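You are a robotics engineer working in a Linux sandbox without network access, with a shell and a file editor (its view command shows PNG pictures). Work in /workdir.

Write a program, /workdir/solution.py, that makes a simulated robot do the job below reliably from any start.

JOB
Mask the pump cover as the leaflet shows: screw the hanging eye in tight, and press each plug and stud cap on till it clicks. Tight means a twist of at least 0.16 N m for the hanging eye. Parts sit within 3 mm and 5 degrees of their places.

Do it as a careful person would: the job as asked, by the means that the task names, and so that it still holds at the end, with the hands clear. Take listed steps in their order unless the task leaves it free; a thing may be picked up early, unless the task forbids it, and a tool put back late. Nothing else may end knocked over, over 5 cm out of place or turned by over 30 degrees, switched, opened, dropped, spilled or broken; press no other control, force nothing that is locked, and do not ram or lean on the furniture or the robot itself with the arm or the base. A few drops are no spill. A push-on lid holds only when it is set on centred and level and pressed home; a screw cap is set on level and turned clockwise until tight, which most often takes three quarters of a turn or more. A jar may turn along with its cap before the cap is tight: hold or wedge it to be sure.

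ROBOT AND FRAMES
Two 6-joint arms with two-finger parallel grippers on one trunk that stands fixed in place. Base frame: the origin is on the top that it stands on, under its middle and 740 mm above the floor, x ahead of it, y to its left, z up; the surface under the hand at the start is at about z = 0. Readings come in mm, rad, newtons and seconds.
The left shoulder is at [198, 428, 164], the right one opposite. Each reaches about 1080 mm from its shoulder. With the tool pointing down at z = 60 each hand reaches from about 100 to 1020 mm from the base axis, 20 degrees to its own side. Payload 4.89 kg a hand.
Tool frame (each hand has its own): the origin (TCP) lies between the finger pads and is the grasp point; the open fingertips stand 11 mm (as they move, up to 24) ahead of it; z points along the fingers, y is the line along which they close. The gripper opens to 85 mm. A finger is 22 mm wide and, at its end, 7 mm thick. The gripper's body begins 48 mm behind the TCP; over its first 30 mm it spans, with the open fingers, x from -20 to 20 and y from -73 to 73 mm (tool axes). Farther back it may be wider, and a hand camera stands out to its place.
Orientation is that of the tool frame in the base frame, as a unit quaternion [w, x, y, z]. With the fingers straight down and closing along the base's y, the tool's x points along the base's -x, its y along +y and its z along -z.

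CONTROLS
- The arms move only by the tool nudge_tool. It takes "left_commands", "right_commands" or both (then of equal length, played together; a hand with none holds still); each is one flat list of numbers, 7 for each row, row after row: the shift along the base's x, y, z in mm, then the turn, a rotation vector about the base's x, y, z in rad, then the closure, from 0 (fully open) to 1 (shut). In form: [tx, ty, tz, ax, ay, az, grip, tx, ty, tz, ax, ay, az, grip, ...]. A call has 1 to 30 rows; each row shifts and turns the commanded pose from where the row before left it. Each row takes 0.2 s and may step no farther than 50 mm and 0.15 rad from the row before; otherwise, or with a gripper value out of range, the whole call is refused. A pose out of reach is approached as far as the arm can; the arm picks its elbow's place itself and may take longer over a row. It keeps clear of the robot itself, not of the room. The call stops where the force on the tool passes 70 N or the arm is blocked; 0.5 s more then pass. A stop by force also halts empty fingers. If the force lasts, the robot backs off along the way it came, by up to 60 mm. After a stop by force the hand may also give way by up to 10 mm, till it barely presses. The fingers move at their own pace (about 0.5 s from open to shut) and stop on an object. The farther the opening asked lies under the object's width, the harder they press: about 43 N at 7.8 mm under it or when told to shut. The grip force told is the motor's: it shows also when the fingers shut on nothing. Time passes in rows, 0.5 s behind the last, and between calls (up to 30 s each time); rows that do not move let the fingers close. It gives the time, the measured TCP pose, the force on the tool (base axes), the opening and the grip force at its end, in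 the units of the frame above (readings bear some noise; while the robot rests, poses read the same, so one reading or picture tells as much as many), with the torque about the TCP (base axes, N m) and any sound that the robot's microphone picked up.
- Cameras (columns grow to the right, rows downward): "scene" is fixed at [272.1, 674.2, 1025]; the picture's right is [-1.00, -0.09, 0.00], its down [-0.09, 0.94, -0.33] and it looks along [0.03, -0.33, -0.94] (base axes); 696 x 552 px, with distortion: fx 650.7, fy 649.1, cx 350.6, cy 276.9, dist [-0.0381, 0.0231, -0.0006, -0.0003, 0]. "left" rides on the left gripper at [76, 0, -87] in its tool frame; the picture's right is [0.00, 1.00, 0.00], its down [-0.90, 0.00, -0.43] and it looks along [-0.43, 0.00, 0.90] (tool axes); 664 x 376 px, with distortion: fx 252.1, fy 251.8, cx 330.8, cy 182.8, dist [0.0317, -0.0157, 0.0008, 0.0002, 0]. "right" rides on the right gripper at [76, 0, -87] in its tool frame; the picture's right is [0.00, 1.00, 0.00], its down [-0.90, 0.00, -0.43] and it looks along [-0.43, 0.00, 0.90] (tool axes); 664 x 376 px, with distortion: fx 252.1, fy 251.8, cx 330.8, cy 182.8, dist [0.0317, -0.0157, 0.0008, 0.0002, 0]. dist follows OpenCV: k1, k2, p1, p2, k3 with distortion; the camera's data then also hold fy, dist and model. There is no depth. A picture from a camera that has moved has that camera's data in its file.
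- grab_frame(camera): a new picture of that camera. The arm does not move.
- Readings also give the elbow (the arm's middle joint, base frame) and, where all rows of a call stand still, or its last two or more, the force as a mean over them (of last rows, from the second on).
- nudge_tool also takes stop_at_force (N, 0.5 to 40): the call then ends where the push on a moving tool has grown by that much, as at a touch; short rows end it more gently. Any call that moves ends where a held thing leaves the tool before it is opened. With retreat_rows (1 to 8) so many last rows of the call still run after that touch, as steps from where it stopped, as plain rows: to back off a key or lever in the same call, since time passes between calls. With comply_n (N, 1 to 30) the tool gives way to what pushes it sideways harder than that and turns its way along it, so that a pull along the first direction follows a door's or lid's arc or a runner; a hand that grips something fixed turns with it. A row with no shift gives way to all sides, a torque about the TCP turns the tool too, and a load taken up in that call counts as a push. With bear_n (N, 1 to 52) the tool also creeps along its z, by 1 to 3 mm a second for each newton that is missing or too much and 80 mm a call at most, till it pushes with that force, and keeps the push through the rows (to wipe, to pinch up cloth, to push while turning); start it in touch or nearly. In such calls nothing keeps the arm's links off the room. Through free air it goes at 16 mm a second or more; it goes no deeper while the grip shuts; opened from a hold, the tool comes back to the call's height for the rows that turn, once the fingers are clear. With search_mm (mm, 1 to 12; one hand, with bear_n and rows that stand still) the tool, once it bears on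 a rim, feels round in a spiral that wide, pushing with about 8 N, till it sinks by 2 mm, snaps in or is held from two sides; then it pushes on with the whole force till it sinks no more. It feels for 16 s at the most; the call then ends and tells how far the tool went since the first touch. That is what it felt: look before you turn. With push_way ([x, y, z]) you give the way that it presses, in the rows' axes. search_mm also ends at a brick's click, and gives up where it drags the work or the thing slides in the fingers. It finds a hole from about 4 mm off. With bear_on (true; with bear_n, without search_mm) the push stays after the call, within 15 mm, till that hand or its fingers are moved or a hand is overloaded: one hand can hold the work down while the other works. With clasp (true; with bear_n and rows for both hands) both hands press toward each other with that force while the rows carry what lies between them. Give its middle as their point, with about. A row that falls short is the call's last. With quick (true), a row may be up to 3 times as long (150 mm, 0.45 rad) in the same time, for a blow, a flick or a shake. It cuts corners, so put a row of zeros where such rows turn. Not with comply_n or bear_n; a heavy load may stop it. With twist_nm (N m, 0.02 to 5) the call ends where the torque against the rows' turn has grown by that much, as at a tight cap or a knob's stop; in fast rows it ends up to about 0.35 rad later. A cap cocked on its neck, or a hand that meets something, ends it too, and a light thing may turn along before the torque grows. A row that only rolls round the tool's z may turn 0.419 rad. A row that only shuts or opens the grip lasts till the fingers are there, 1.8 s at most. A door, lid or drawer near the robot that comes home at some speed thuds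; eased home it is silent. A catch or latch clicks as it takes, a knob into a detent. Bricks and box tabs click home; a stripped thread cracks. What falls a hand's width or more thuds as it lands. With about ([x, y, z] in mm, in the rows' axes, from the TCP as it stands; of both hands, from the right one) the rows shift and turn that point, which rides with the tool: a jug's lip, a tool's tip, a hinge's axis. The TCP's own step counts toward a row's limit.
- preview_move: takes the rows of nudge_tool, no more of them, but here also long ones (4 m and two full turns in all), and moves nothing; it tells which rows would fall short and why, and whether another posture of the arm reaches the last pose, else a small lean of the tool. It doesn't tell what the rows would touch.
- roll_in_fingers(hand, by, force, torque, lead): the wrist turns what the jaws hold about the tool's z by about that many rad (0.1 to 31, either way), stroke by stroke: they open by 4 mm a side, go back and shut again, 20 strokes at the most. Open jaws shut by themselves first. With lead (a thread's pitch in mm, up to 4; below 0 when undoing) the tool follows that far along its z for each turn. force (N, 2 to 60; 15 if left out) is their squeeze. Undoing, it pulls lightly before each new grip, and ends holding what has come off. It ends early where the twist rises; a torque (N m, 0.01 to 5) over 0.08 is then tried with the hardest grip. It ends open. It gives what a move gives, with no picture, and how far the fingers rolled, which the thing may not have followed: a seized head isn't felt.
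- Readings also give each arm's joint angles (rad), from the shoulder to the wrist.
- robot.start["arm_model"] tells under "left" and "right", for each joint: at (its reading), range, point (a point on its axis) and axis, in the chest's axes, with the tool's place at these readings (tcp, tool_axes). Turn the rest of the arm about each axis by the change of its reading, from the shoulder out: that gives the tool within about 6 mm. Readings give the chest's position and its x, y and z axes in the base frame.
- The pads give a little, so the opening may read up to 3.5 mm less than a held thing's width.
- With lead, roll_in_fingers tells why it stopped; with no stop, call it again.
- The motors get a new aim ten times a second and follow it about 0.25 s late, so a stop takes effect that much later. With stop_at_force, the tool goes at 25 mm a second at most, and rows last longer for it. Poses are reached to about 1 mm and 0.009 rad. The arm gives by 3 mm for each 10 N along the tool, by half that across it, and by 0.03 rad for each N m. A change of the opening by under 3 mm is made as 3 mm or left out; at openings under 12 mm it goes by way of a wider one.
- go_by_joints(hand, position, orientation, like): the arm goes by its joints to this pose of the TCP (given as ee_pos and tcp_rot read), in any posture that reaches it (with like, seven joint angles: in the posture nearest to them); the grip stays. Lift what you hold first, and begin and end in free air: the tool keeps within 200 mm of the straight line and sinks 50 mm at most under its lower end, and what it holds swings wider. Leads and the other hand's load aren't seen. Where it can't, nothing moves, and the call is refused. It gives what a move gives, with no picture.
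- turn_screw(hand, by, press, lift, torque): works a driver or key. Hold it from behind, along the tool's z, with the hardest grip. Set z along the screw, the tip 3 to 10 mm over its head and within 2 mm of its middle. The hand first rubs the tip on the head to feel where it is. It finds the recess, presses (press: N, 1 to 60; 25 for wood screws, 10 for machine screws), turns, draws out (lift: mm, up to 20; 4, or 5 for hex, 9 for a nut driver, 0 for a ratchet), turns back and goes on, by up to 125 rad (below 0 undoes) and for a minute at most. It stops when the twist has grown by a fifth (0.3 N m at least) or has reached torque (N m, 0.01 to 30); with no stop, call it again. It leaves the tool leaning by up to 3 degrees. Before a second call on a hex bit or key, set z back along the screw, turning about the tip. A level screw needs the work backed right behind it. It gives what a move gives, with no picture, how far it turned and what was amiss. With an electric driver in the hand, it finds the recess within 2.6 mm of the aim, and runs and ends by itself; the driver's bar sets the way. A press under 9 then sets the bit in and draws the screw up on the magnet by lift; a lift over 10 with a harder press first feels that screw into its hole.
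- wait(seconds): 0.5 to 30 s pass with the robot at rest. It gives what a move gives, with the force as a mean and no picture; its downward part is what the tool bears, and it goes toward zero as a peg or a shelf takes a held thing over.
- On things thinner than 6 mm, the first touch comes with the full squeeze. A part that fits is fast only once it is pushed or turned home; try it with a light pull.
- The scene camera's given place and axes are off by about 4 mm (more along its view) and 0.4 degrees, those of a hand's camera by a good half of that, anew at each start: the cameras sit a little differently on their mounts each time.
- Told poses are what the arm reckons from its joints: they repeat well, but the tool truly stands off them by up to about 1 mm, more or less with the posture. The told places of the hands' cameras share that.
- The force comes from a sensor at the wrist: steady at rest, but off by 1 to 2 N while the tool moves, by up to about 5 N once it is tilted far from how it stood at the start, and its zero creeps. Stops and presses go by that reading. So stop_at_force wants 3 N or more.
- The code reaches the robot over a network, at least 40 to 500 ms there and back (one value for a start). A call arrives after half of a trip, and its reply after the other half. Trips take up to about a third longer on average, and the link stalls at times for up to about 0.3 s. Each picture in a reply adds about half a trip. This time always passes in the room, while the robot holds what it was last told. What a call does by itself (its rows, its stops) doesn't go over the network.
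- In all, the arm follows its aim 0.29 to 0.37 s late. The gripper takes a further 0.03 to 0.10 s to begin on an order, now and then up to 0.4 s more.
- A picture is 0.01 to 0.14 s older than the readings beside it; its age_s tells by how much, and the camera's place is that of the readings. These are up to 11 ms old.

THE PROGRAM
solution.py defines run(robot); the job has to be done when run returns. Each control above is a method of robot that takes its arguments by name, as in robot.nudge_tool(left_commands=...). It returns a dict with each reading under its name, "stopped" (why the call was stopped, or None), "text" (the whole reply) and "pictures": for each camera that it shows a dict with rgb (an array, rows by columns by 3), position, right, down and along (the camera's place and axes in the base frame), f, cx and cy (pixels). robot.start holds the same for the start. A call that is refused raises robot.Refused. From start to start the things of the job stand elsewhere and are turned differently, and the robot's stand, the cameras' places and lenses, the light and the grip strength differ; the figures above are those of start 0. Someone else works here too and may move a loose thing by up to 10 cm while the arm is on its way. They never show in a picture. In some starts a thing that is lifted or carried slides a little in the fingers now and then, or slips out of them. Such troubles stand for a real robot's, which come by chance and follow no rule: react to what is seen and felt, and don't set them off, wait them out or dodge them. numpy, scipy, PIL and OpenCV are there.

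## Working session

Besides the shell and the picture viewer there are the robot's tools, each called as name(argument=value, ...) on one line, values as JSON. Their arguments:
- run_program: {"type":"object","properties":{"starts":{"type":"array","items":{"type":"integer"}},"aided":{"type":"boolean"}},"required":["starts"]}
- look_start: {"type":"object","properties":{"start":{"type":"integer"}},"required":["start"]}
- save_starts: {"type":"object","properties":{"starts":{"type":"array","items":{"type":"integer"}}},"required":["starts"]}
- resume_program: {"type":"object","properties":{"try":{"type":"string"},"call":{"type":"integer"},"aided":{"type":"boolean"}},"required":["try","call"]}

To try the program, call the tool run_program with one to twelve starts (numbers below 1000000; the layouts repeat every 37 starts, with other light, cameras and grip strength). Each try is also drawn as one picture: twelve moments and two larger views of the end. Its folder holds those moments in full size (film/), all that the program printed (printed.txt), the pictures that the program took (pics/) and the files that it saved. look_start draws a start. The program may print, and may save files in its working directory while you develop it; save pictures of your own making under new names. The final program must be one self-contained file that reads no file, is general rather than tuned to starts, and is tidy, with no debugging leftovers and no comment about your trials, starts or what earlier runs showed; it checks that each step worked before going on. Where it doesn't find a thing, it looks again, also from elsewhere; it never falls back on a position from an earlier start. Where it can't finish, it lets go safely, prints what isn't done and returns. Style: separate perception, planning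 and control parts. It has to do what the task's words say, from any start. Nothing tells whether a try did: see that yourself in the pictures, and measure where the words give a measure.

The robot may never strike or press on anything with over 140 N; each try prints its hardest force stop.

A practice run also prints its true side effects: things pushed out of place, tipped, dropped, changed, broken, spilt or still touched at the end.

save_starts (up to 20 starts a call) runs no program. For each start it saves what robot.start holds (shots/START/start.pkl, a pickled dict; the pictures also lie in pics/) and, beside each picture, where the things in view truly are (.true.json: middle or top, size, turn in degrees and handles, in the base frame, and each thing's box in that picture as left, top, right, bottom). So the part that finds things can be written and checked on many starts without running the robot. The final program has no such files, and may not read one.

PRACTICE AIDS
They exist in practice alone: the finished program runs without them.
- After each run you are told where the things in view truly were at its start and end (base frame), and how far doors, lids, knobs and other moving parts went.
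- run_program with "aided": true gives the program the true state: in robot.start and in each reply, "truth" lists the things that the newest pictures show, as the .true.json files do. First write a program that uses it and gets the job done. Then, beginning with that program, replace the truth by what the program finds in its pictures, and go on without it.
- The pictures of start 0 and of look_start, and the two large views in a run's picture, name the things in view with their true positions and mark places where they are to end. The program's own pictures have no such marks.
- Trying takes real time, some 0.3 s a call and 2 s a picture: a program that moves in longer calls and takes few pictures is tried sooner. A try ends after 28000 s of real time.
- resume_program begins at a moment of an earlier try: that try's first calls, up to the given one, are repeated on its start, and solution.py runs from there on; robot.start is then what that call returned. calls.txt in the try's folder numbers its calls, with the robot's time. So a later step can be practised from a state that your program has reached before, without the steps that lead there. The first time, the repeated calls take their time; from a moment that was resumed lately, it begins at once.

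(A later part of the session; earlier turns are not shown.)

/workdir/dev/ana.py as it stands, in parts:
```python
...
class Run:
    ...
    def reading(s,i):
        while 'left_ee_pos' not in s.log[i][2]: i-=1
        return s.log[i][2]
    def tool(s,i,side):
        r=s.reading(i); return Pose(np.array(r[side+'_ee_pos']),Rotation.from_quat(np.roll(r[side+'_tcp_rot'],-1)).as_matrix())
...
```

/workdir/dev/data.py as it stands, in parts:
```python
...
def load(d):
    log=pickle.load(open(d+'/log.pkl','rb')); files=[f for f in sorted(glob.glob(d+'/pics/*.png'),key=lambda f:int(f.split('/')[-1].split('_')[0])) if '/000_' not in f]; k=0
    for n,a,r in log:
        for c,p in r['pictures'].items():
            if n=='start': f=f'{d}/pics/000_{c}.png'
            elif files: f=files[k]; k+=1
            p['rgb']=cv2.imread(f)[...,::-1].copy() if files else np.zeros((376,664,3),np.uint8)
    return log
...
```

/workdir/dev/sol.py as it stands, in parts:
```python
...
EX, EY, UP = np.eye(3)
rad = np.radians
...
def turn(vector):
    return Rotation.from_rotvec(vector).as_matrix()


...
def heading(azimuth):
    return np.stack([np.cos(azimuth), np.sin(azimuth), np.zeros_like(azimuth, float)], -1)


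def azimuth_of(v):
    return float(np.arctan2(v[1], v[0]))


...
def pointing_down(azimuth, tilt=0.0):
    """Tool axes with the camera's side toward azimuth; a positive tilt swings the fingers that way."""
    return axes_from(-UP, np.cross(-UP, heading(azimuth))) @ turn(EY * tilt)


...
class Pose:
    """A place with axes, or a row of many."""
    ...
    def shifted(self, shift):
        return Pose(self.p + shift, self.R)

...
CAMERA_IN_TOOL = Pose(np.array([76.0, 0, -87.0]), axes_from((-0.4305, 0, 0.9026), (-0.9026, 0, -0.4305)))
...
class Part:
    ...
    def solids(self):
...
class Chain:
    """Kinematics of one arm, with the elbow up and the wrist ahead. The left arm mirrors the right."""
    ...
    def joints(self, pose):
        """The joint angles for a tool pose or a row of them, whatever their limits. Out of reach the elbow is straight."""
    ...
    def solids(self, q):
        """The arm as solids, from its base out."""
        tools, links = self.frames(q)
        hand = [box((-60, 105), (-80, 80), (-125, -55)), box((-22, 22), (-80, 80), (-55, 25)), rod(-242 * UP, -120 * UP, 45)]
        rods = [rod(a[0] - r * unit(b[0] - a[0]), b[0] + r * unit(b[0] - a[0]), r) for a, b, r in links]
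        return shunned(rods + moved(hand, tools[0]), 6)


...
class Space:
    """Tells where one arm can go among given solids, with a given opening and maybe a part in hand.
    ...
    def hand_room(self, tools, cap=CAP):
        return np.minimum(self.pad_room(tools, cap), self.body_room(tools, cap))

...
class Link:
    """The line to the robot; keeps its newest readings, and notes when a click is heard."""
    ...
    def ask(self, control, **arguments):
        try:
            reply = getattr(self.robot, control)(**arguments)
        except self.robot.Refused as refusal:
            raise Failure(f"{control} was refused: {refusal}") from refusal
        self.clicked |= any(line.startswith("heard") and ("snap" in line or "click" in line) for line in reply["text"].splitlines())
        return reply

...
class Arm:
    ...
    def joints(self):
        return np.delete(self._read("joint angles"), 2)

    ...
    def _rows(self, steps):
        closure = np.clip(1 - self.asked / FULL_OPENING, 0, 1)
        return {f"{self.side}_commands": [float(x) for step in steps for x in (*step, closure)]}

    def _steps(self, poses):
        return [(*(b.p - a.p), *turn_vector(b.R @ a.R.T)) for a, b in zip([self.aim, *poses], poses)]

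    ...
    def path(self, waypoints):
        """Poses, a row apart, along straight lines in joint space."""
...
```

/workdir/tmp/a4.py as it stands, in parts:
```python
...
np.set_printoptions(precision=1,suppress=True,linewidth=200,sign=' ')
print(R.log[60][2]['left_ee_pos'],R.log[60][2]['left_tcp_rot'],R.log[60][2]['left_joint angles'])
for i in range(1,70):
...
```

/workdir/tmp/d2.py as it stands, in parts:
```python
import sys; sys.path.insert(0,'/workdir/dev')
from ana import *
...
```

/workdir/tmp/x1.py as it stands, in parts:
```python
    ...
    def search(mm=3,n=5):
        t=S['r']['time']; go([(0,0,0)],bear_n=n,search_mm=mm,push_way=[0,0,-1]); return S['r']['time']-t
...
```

```bash
cd /workdir; rm -rf keep/031_*; for s in 68 44 45; do mkdir -p keep/032_start$s; cp runs/032_start$s/pics/*.png keep/032_start$s/; done; n=$(grep -n '!!' runs/032_start68/trace.txt | head -1 | cut -d: -f1); sed -n "$((n-16)),$((n+22))p" runs/032_start68/trace.txt | cut -c1-170; ls runs/032_start68/film; grep -n '!!' runs/032_start{44,45}/trace.txt
```

```text
[454] taking right <green [ 15.5 288.5   7. ] az37 el0 s0.71 l0.66> relay tilt-12 slant90 w28/40 m8.6 axial (3s)
[459] no way right [ 19.5 283.2  70.6]
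[459] taking right <green [ 15.5 288.5   7. ] az37 el0 s0.71 l0.66> relay tilt12 slant90 w28/40 m8.6 axial (3s)
[464] no way right [ 19.5 283.2  70.6]
[464] taking right <green [ 15.5 288.5   7. ] az37 el0 s0.71 l0.66> relay tilt-24 slant90 w28/40 m8.1 (3s)
[469] no way right [ 16.  287.8  73. ]
[469] taking right <green [ 15.5 288.5   7. ] az37 el0 s0.71 l0.66> relay tilt24 slant90 w28/40 m8.1 (4s)
[474] no way right [ 16.  287.8  73. ]
[474] taking right <green [ 15.5 288.5   7. ] az37 el0 s0.71 l0.66> relay tilt-39 slant81 w31/43 m8.1 (3s)
[479] no way right [ 21.3 284.   71.3]
[479] taking right <green [ 15.5 288.5   7. ] az37 el0 s0.71 l0.66> relay tilt39 slant81 w31/43 m8.1 (3s)
[484] no way right [ 21.3 284.   71.3]
[484] taking right <green [ 15.5 288.5   7. ] az37 el0 s0.71 l0.66> relay tilt-24 slant84 w31/43 m7.7 axial (3s)
[489] no way right [ 32.8 275.2  68.2]
[489] taking right <green [ 15.5 288.5   7. ] az37 el0 s0.71 l0.66> relay tilt24 slant84 w31/43 m7.7 axial (4s)
[494] no way right [ 32.8 275.2  68.2]
[494] !! hover_over no free way for the arm
[498] taking right <green [ 15.5 288.5   7. ] az37 el0 s0.71 l0.66> relay tilt50 slant79 w31/43 m6.7 (6s)
[507] review  
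[507] inspect <green [ 15.5 288.5   7. ] az37 el0 s0.78 l0.65> 
[507] taking right <green [ 15.5 288.5   7. ] az37 el0 s0.78 l0.65> relay tilt50 slant79 w31/43 m6.8 (4s)
[512] no way right [ 23.3 282.4  71.1]
[512] taking right <green [ 15.5 288.5   7. ] az37 el0 s0.78 l0.65> relay tilt-39 slant90 w28/34 m5.8 (3s)
[517] no way right [ 18.6 284.4  72.1]
[517] taking right <green [ 15.5 288.5   7. ] az37 el0 s0.78 l0.65> relay tilt39 slant90 w28/34 m5.8 (3s)
[522] no way right [ 18.6 284.4  72.1]
[522] !! taking no way to take the stud cap
[526] !! taking no way to take the stud cap
[537] review  
[537] inspect <green [ 15.6 288.5   7. ] az37 el0 s0.75 l0.65> 
[537] taking right <green [ 15.6 288.5   7. ] az37 el0 s0.75 l0.65> relay tilt-12 slant90 w28/40 m8.8 axial (9s)
[546] review  
[546] inspect <green [ 15.6 288.4   7. ] az37 el0 s0.76 l0.65> 
[546] taking right <green [ 15.6 288.4   7. ] az37 el0 s0.76 l0.65> relay tilt-12 slant90 w28/40 m8.8 axial (5s)
[551] no way right [ 19.7 283.1  70.6]
[551] taking right <green [ 15.6 288.4   7. ] az37 el0 s0.76 l0.65> relay tilt12 slant90 w28/40 m8.8 axial (5s)
[556] no way right [ 19.7 283.1  70.6]
[556] taking right <green [ 15.6 288.4   7. ] az37 el0 s0.76 l0.65> relay tilt-24 slant90 w28/40 m8.1 (5s)
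[561] no way right [ 16.1 287.8  73.1]
00_0s.png
01_40s.png
02_97s.png
03_148s.png
04_212s.png
05_303s.png
06_422s.png
07_581s.png
08_823s.png
09_965s.png
10_1140s.png
11_1280s.png
runs/032_start44/trace.txt:98:[396] !! stand_in_seat the stud cap does not go into its seat
runs/032_start45/trace.txt:10:[52] !! back_off the part slipped out of the fingers
runs/032_start45/trace.txt:48:[243] !! stand_in_seat the large plug does not go into its seat
```

View /workdir/runs/032_start68/film.png

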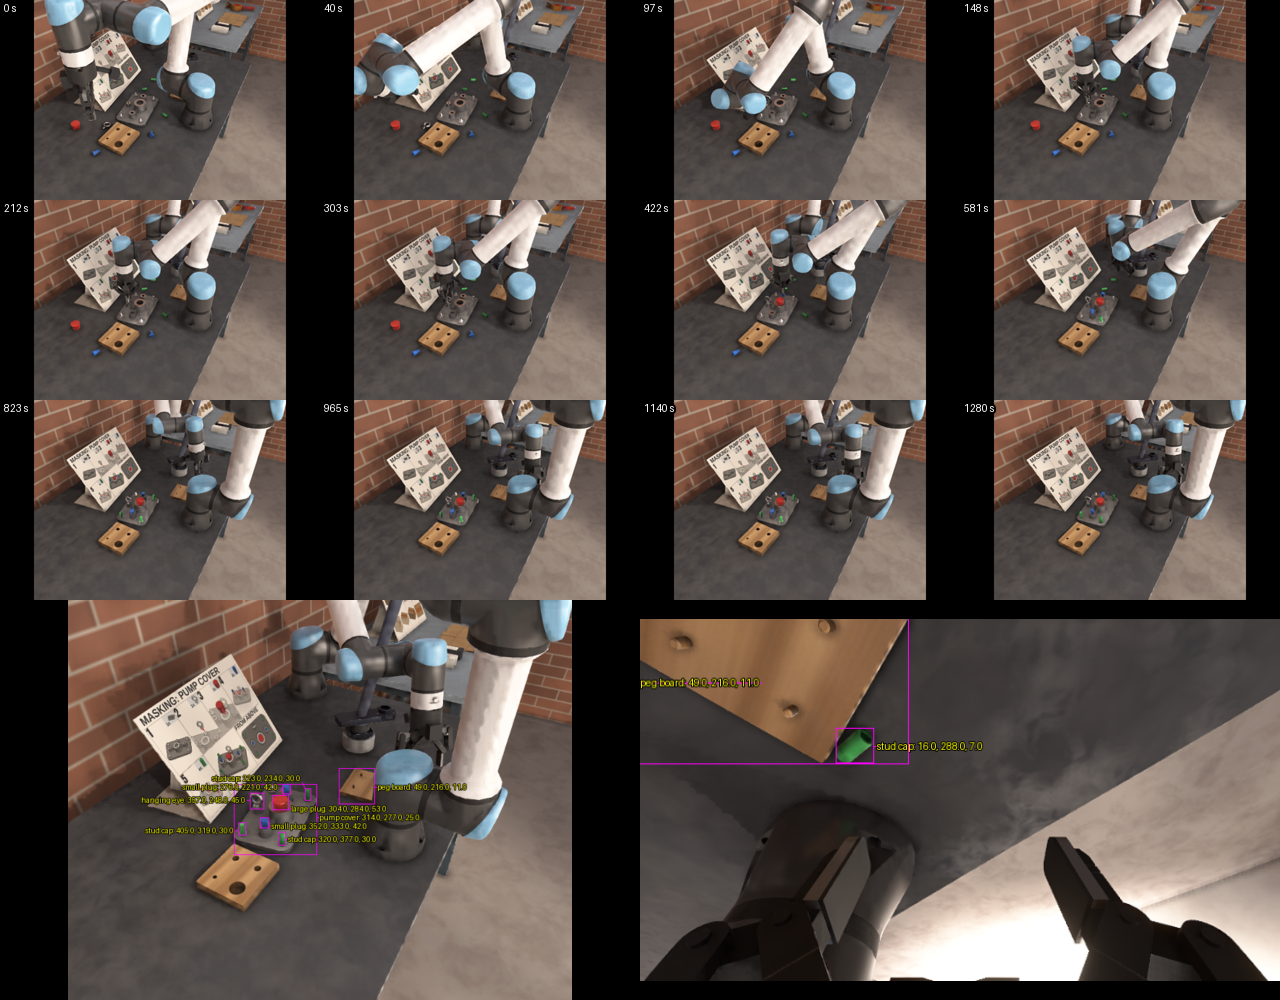

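```bash
cd /workdir && export OMP_NUM_THREADS=1 && cat > tmp/d8.py <<'EOF'
import sys,re; sys.path.insert(0,'/workdir/dev')
from ana import *
np.set_printoptions(precision=1,suppress=True,linewidth=200)
R=Run('032_68'); L,Rt=Chain('left',R.start),Chain('right',R.start)
print(R.log[455][2]['text'][:1200])
print(R.reading(455)['left_joint angles'])
for i in [455,460,465,470,475,480,485,490,508,513,518]:
    n,a,r=R.log[i]; rows=np.reshape(a['right_commands'],(-1,7)); P=R.tool(i,'right'); Ps=[]
    for row in rows: P=Pose(P.p+row[:3],turn(row[3:6])@P.R); Ps.append(P)
    S=L.solids(np.delete(R.reading(i)['left_joint angles'],2))
    rooms=[[Space(Rt,[replace(s,margin=0)],85*(1-rows[0,6])).hand_room(Pose.row([p]),99.)[0] for s in S[:3]] for p in Ps[-3:-1]]
    print(i,len(rows),re.sub(r'\s+',' ',r['text'])[:170],np.array(rooms).ravel(),'cam',Ps[-2](CAMERA_IN_TOOL.p),'q',Rt.joints(Ps[-2]))
EOF
python3 tmp/d8.py
```

```text
right hand would fall short: row 4, 5 (row 4: the arm would meet the robot's body; short by 6.0 mm and 0.035 rad; no clear posture reaches the last pose from here; it does with the tool turned by [0.314, -0.401, -0.105] rad about the base axes)
[2.358, -0.101, 0.0, 0.7, 0.597, 1.569, 0.0]
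455 6 right hand would fall short: row 4, 5 (row 4: the arm would meet the robot's body; short by 6.0 mm and 0.035 rad; no clear posture reaches the last pose from here; it doe [21.3 31.3  9.4 13.4 23.4 19. ] cam [ 70.1 217.5  96.5] q [ 1.4  0.7  1.6  2.4  1.4 -0.8]
460 30 right hand would fall short: row 28, 29 (row 28: the arm would meet the robot's body; short by 9.0 mm and 0.052 rad; no clear posture reaches the last pose from here; it  [22.  29.8 10.  14.1 24.1 19.3] cam [-20.4 334.8 128. ] q [1.4 0.7 1.6 2.4 1.4 2.3]
465 8 right hand would fall short: row 6, 7 (row 6: the arm would meet the robot's body; short by 15.0 mm and 0.017 rad; no clear posture reaches the last pose from here; it do [26.  36.  17.4 26.  36.  31.4] cam [ 79.8 204.9  77.2] q [ 1.3  0.6  1.8  2.6  1.2 -0.9]
470 30 right hand would fall short: row 28, 29, 30 (row 28: the arm would meet the robot's body; short by 15.0 mm and 0.087 rad; no clear posture reaches the last pose from here [26.4 34.9 17.9 25.3 34.9 32. ] cam [ -4.7 314.4 138.8] q [1.3 0.6 1.8 2.7 1.2 2.3]
475 9 right hand would fall short: row 7, 8 (row 7: the arm would meet the robot's body; short by 16.0 mm and 0.035 rad; no clear posture reaches the last pose from here; it do [25.  35.  20.4 25.  35.  37.6] cam [111.6 214.9  46.8] q [ 1.2  0.7  1.8  2.7  0.9 -1.2]
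480 29 right hand would fall short: row 27 (row 27: the arm would meet the robot's body; short by 21.0 mm and 0.07 rad; no clear posture reaches the last pose from here; it does [25.4 35.4 20.9 25.4 35.4 36.4] cam [ 18.  286.2 142. ] q [1.2 0.7 1.8 2.7 0.9 2. ]
485 7 right hand would fall short: row 5, 6 (row 5: the arm would meet the robot's body; short by 6.0 mm and 0.017 rad; no clear posture reaches the last pose from here; it doe [27.8 37.8 20.5 14.6 24.6 20. ] cam [101.3 222.8  76.3] q [ 1.3  0.6  1.7  2.5  1.2 -1.1]
490 28 right hand would fall short: row 26, 27 (row 26: the arm would meet the robot's body; short by 5.0 mm and 0.035 rad; no clear posture reaches the last pose from here; it  [28.3 38.3 21.  15.3 25.3 20.4] cam [ -8.6 306.6 137.8] q [1.3 0.6 1.7 2.5 1.2 2. ]
508 23 right hand would fall short: row 19, 20, 21, 22 (row 19: the arm would meet the robot's body; short by 4.0 mm and 0.122 rad; no clear posture reaches the last pose from h [30.6 40.6 31.7 30.6 40.6 40.5] cam [ 37.5 271.3 140. ] q [1.2 0.7 1.9 2.9 0.7 2. ]
513 9 right hand would fall short: row 4, 5, 6, 7 (row 4: the arm would meet the robot's body; short by 12.0 mm and 0.122 rad; no clear posture reaches the last pose from here; [36.7 46.7 35.8 36.7 46.7 52.4] cam [ 87.1 193.2  46.7] q [ 1.3  0.7  1.9  3.   1.  -0.8]
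518 25 right hand would fall short: row 23, 24 (row 23: the arm would meet the robot's body; short by 24.0 mm and 0.017 rad; no clear posture reaches the last pose from here; it [36.7 46.7 35.9 36.7 46.7 36.6] cam [ 16.3 287.8 142.3] q [1.3 0.7 1.9 3.  1.  2.3]
```

```bash
cd /workdir && sed -n 448,458p runs/032_start68/calls.txt | cut -c1-100; cat dev/build.py; cat > dev/x_probe68.py <<'EOF'

import pickle
def run(robot):
    link=Link(robot)
    class A(Arm):
        def __init__(s,link,side): s.link,s.side=link,side; s.aim=s.pose; s.asked=40
    arm=A(link,'right'); rng=np.random.default_rng(0); out=[]
    base=np.array([60,420,0.])
    for k in range(500):
        way=heading(rad(-108)+rng.uniform(-.2,.5)); p=base+way*rng.uniform(105,165)+UP*rng.uniform(20,90)
        R=turn(np.cross(UP,heading(azimuth_of(way)+rng.uniform(-1.2,1.2)))*rng.uniform(0,.9))@pointing_down(rng.uniform(0,2*np.pi))
        arm.asked=rng.choice([0,26,40,60]); T=Pose(p,R)
        txt=link.ask('preview_move',**arm._rows(arm._steps([Pose(base+way*220+UP*150,R),T.shifted(way*50),T])))['text']
        out.append((p,R,arm.asked,txt))
    pickle.dump(out,open('probe.pkl','wb')); print(sum('every row' in o[3] for o in out))
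EOF
python3 dev/build.py x_probe68.py
```

```text
448 772.4 s grab_frame
449 772.6 s preview_move
450 774.6 s nudge_tool
451 774.7 s grab_frame
452 774.8 s preview_move
453 777.4 s nudge_tool
454 777.5 s grab_frame
455 780.9 s preview_move
456 781.0 s preview_move
457 781.1 s preview_move
458 781.3 s preview_move
import sys,glob
src=''.join(open(f).read() for f in sorted(glob.glob('/workdir/dev/src/*.py')))
open('/workdir/dev/sol.py','w').write(src)
for extra in sys.argv[1:]: src+='\n'+open('/workdir/dev/'+extra).read()
open('/workdir/solution.py','w').write(src.rstrip()+'\n')
```

resume_program(try="032_start68", call=453, aided=true)

```text
start 68: the program ran to its end; ended at 824 s after 500 calls; force stops 0; side effects: none; picture: runs/033_start68/film.png
truly, at the start (base frame, mm): pump cover middle [315.0, 276.0, 25.0], turned -124.0 degrees; large plug middle [614.0, 327.0, 17.0], turned 161.0 degrees; small plug middle [533.0, 495.0, 7.0], turned 138.0 degrees; small plug middle [291.0, 457.0, 7.0], turned -169.0 degrees; stud cap middle [199.0, 357.0, 7.0], turned -59.0 degrees; stud cap middle [251.0, 124.0, 7.0], turned -9.0 degrees; stud cap middle [178.0, 46.0, 7.0], turned 167.0 degrees; hanging eye middle [481.0, 353.0, 8.0], turned -36.0 degrees; leaflet middle [430.0, 27.0, 133.0], turned -127.0 degrees; plug block middle [431.0, 445.0, 11.0], turned -135.0 degrees
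truly, at the end (base frame, mm): pump cover middle [314.0, 277.0, 25.0], turned -124.0 degrees; large plug middle [304.0, 284.0, 53.0], turned 128.0 degrees; small plug middle [352.0, 333.0, 42.0], turned 78.0 degrees; small plug middle [276.0, 221.0, 42.0], turned -127.0 degrees; stud cap middle [320.0, 377.0, 30.0], turned 86.0 degrees; stud cap middle [223.0, 234.0, 30.0], turned -99.0 degrees; stud cap middle [16.0, 288.0, 7.0], turned 127.0 degrees; stud cap middle [405.0, 319.0, 30.0], turned 37.0 degrees; hanging eye middle [357.0, 248.0, 45.0], turned -37.0 degrees; peg board middle [49.0, 216.0, 11.0], turned -130.0 degrees
81
```

```bash
cd /workdir && export OMP_NUM_THREADS=1 && python3 dev/build.py x_record.py && cat > tmp/d9.py <<'EOF'
import sys,re; sys.path.insert(0,'/workdir/dev')
from ana import *
from collections import Counter
np.set_printoptions(precision=1,suppress=True,linewidth=200)
out=pickle.load(open('runs/033_start68/probe.pkl','rb'))
print(Counter(re.sub(r'short by.*','',o[3])[:110] for o in out).most_common(9))
R=Run('032_68'); L,Rt=Chain('left',R.start),Chain('right',R.start); S=L.solids(np.delete(R.reading(453)['left_joint angles'],2))
rows=[]
for p,A,w,t in out:
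    ok='every row' in t
    if not ok and 'row 3 (' not in t: continue
    T=Pose(p,A); m=re.search(r'short by ([\d.]+) mm and ([\d.]+)',t)
    rooms=[Space(Rt,[replace(s,margin=0)],w).hand_room(Pose.row([T]),99.)[0] for s in S[:3]]
    ax=[norm(T(-z*UP)[:2]-[60,420]) for z in (-15,50,100,150,240)]
    rows.append([ok,float(m[1]) if m else 0,w,p[2],np.degrees(np.arccos(-A[2,2])),*rooms,*ax])
rows=np.array(rows); np.save('tmp/rows.npy',rows); mn=rows[:,5:8].min(1)
for lo in range(-10,90,10):
    g=(mn>=lo)&(mn<lo+10); print(lo,g.sum(),rows[g,0].sum())
print(rows[rows[:,0]==1][np.argsort(mn[rows[:,0]==1])[:14]]); print(rows[rows[:,0]==0][np.argsort(-mn[rows[:,0]==0])[:14]])
EOF
python3 tmp/d9.py
```

```text
[("right hand would fall short: row 1, 2, 3 (row 1: the arm would meet the robot's body; ", 191), ("right hand would fall short: row 3 (row 3: the arm would meet the robot's body; ", 91), ('every row is in reach', 81), ('right hand would fall short: row 1, 2, 3 (row 1: joint 6 at its end (1 is at the shoulder); ', 59), ("right hand would fall short: row 1, 2 (row 1: the arm would meet the robot's body; ", 29), ('right hand would fall short: row 3 (row 3: the arm would meet the other arm; ', 27), ("right hand would fall short: row 2, 3 (row 2: the arm would meet the robot's body; ", 15), ("right hand would fall short: row 1, 3 (row 1: the arm would meet the robot's body; ", 4), ("right hand would fall short: row 1 (row 1: the arm would meet the robot's body; ", 2)]
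-10 24 3.0
0 32 9.0
10 34 14.0
20 34 25.0
30 16 14.0
40 9 9.0
50 6 4.0
60 1 1.0
70 0 0.0
80 0 0.0
[[  1.    0.    0.   75.2   9.9  17.2   6.6 -15.7 140.7 151.5 159.8 168.2 183.3]
 [  1.    0.    0.   29.5  11.1  -4.2   5.8 -13.3 110.1 121.7 130.8 139.9 156.6]
 [  1.    0.   60.   73.3  48.9  -6.9   3.1   5.   94.6 141.7 178.6 215.8 283. ]
 [  1.    0.   60.   26.6   9.6   8.5  18.5  -1.9 125.6 135.8 143.6 151.5 165.9]
 [  1.    0.   40.   34.7  25.6  -0.7   8.4   0.2 113.9 140.9 161.9 183.  221.3]
 [  1.    0.   60.   82.7   7.7  26.1   9.8   0.6 141.3 147.5 152.5 157.5 167. ]
 [  1.    0.    0.   51.    2.1   4.3  14.3   4.  137.1 138.3 139.2 140.2 142. ]
 [  1.    0.    0.   61.6   0.5  18.1  27.1   4.2 150.3 150.8 151.3 151.7 152.5]
 [  1.    0.   40.   85.5   0.1  19.9  20.7   5.8 137.6 137.7 137.8 137.9 138. ]
 [  1.    0.   26.   59.9  20.2  31.3  29.7   6.1 148.2 161.4 172.8 185.1 209.1]
 [  1.    0.    0.   53.9   4.4  11.1  21.1   7.5 138.2 141.1 143.5 145.9 150.3]
 [  1.    0.   26.   73.7   5.5  28.3  32.5   7.9 150.6 154.2 157.  160.  165.5]
 [  1.    0.   40.   28.6   8.9  19.3  29.3   8.  136.7 146.2 153.6 161.  174.3]
 [  1.    0.   26.   84.6  20.   28.5  34.6   9.3 142.2 160.3 174.9 190.  217.8]]
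[[  0.   22.    0.   47.4  42.5  56.5  66.5  81.4 144.2 188.  221.7 255.5 316.2]
 [  0.   45.   26.   37.2  49.   51.2  61.2  87.9 144.4 189.8 225.7 262.2 328.5]
 [  0.   49.    0.   44.9  34.8  41.9  51.9  35.2 128.6 164.  191.6 219.5 270.1]
 [  0.    8.    0.   23.3   8.4  32.9  42.9  50.1 162.5 169.2 174.4 179.9 190. ]
 [  0.    5.   40.   57.2  25.1  28.9  38.9  31.3 141.  160.5 177.  194.3 227.3]
 [  0.   11.   40.   21.5  15.3  27.   37.   44.1 163.  170.  176.3 183.3 197.5]
 [  0.   13.    0.   37.3  39.1  25.5  35.5  38.2 113.1 146.7 174.7 203.8 257.5]
 [  0.   14.   26.   21.2  13.4  22.3  32.3  36.4 148.9 158.6 166.6 175.  191. ]
 [  0.    8.   40.   40.3  31.9  22.1  32.1  36.2 118.6 152.2 178.3 204.4 251.6]
 [  0.   14.   60.   57.1  17.2  21.9  31.9  27.  129.2 148.3 163.  177.7 204.3]
 [  0.    9.   60.   48.4  35.7  21.7  31.7  43.2 122.9 160.1 188.9 217.8 269.9]
 [  0.   11.   40.   70.   20.4  20.7  30.   25.6 141.6 157.9 171.3 185.5 212.2]
 [  0.   29.    0.   31.   34.1  20.5  30.5  26.1 107.9 142.7 170.  197.4 247.1]
 [  0.   11.    0.   41.3   9.7  19.7  29.7  27.2 150.1 156.3 161.3 166.7 176.9]]
```

```bash
cd /workdir && ls && wc -l dev/src/*.py solution.py && ls runs | tail -30
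```

```text
dev
keep
pics
runs
shots
solution.py
start0
tmp
   184 dev/src/00_head.py
   226 dev/src/10_models.py
   114 dev/src/20_view.py
   176 dev/src/22_search.py
   158 dev/src/24_fit.py
   132 dev/src/26_parts.py
   181 dev/src/28_scene.py
   146 dev/src/30_motion.py
   204 dev/src/32_plan.py
   111 dev/src/34_planner.py
   136 dev/src/40_arm.py
   240 dev/src/44_worker.py
   188 dev/src/50_job.py
  2265 solution.py
  4461 total
030_start33
030_start34
030_start35
030_start49
030_start51
031_start34
031_start37
031_start38
031_start39
031_start41
031_start42
031_start46
031_start48
031_start54
031_start59
031_start60
031_start69
032_start40
032_start43
032_start44
032_start45
032_start47
032_start52
032_start53
032_start55
032_start58
032_start61
032_start62
032_start68
033_start68
```

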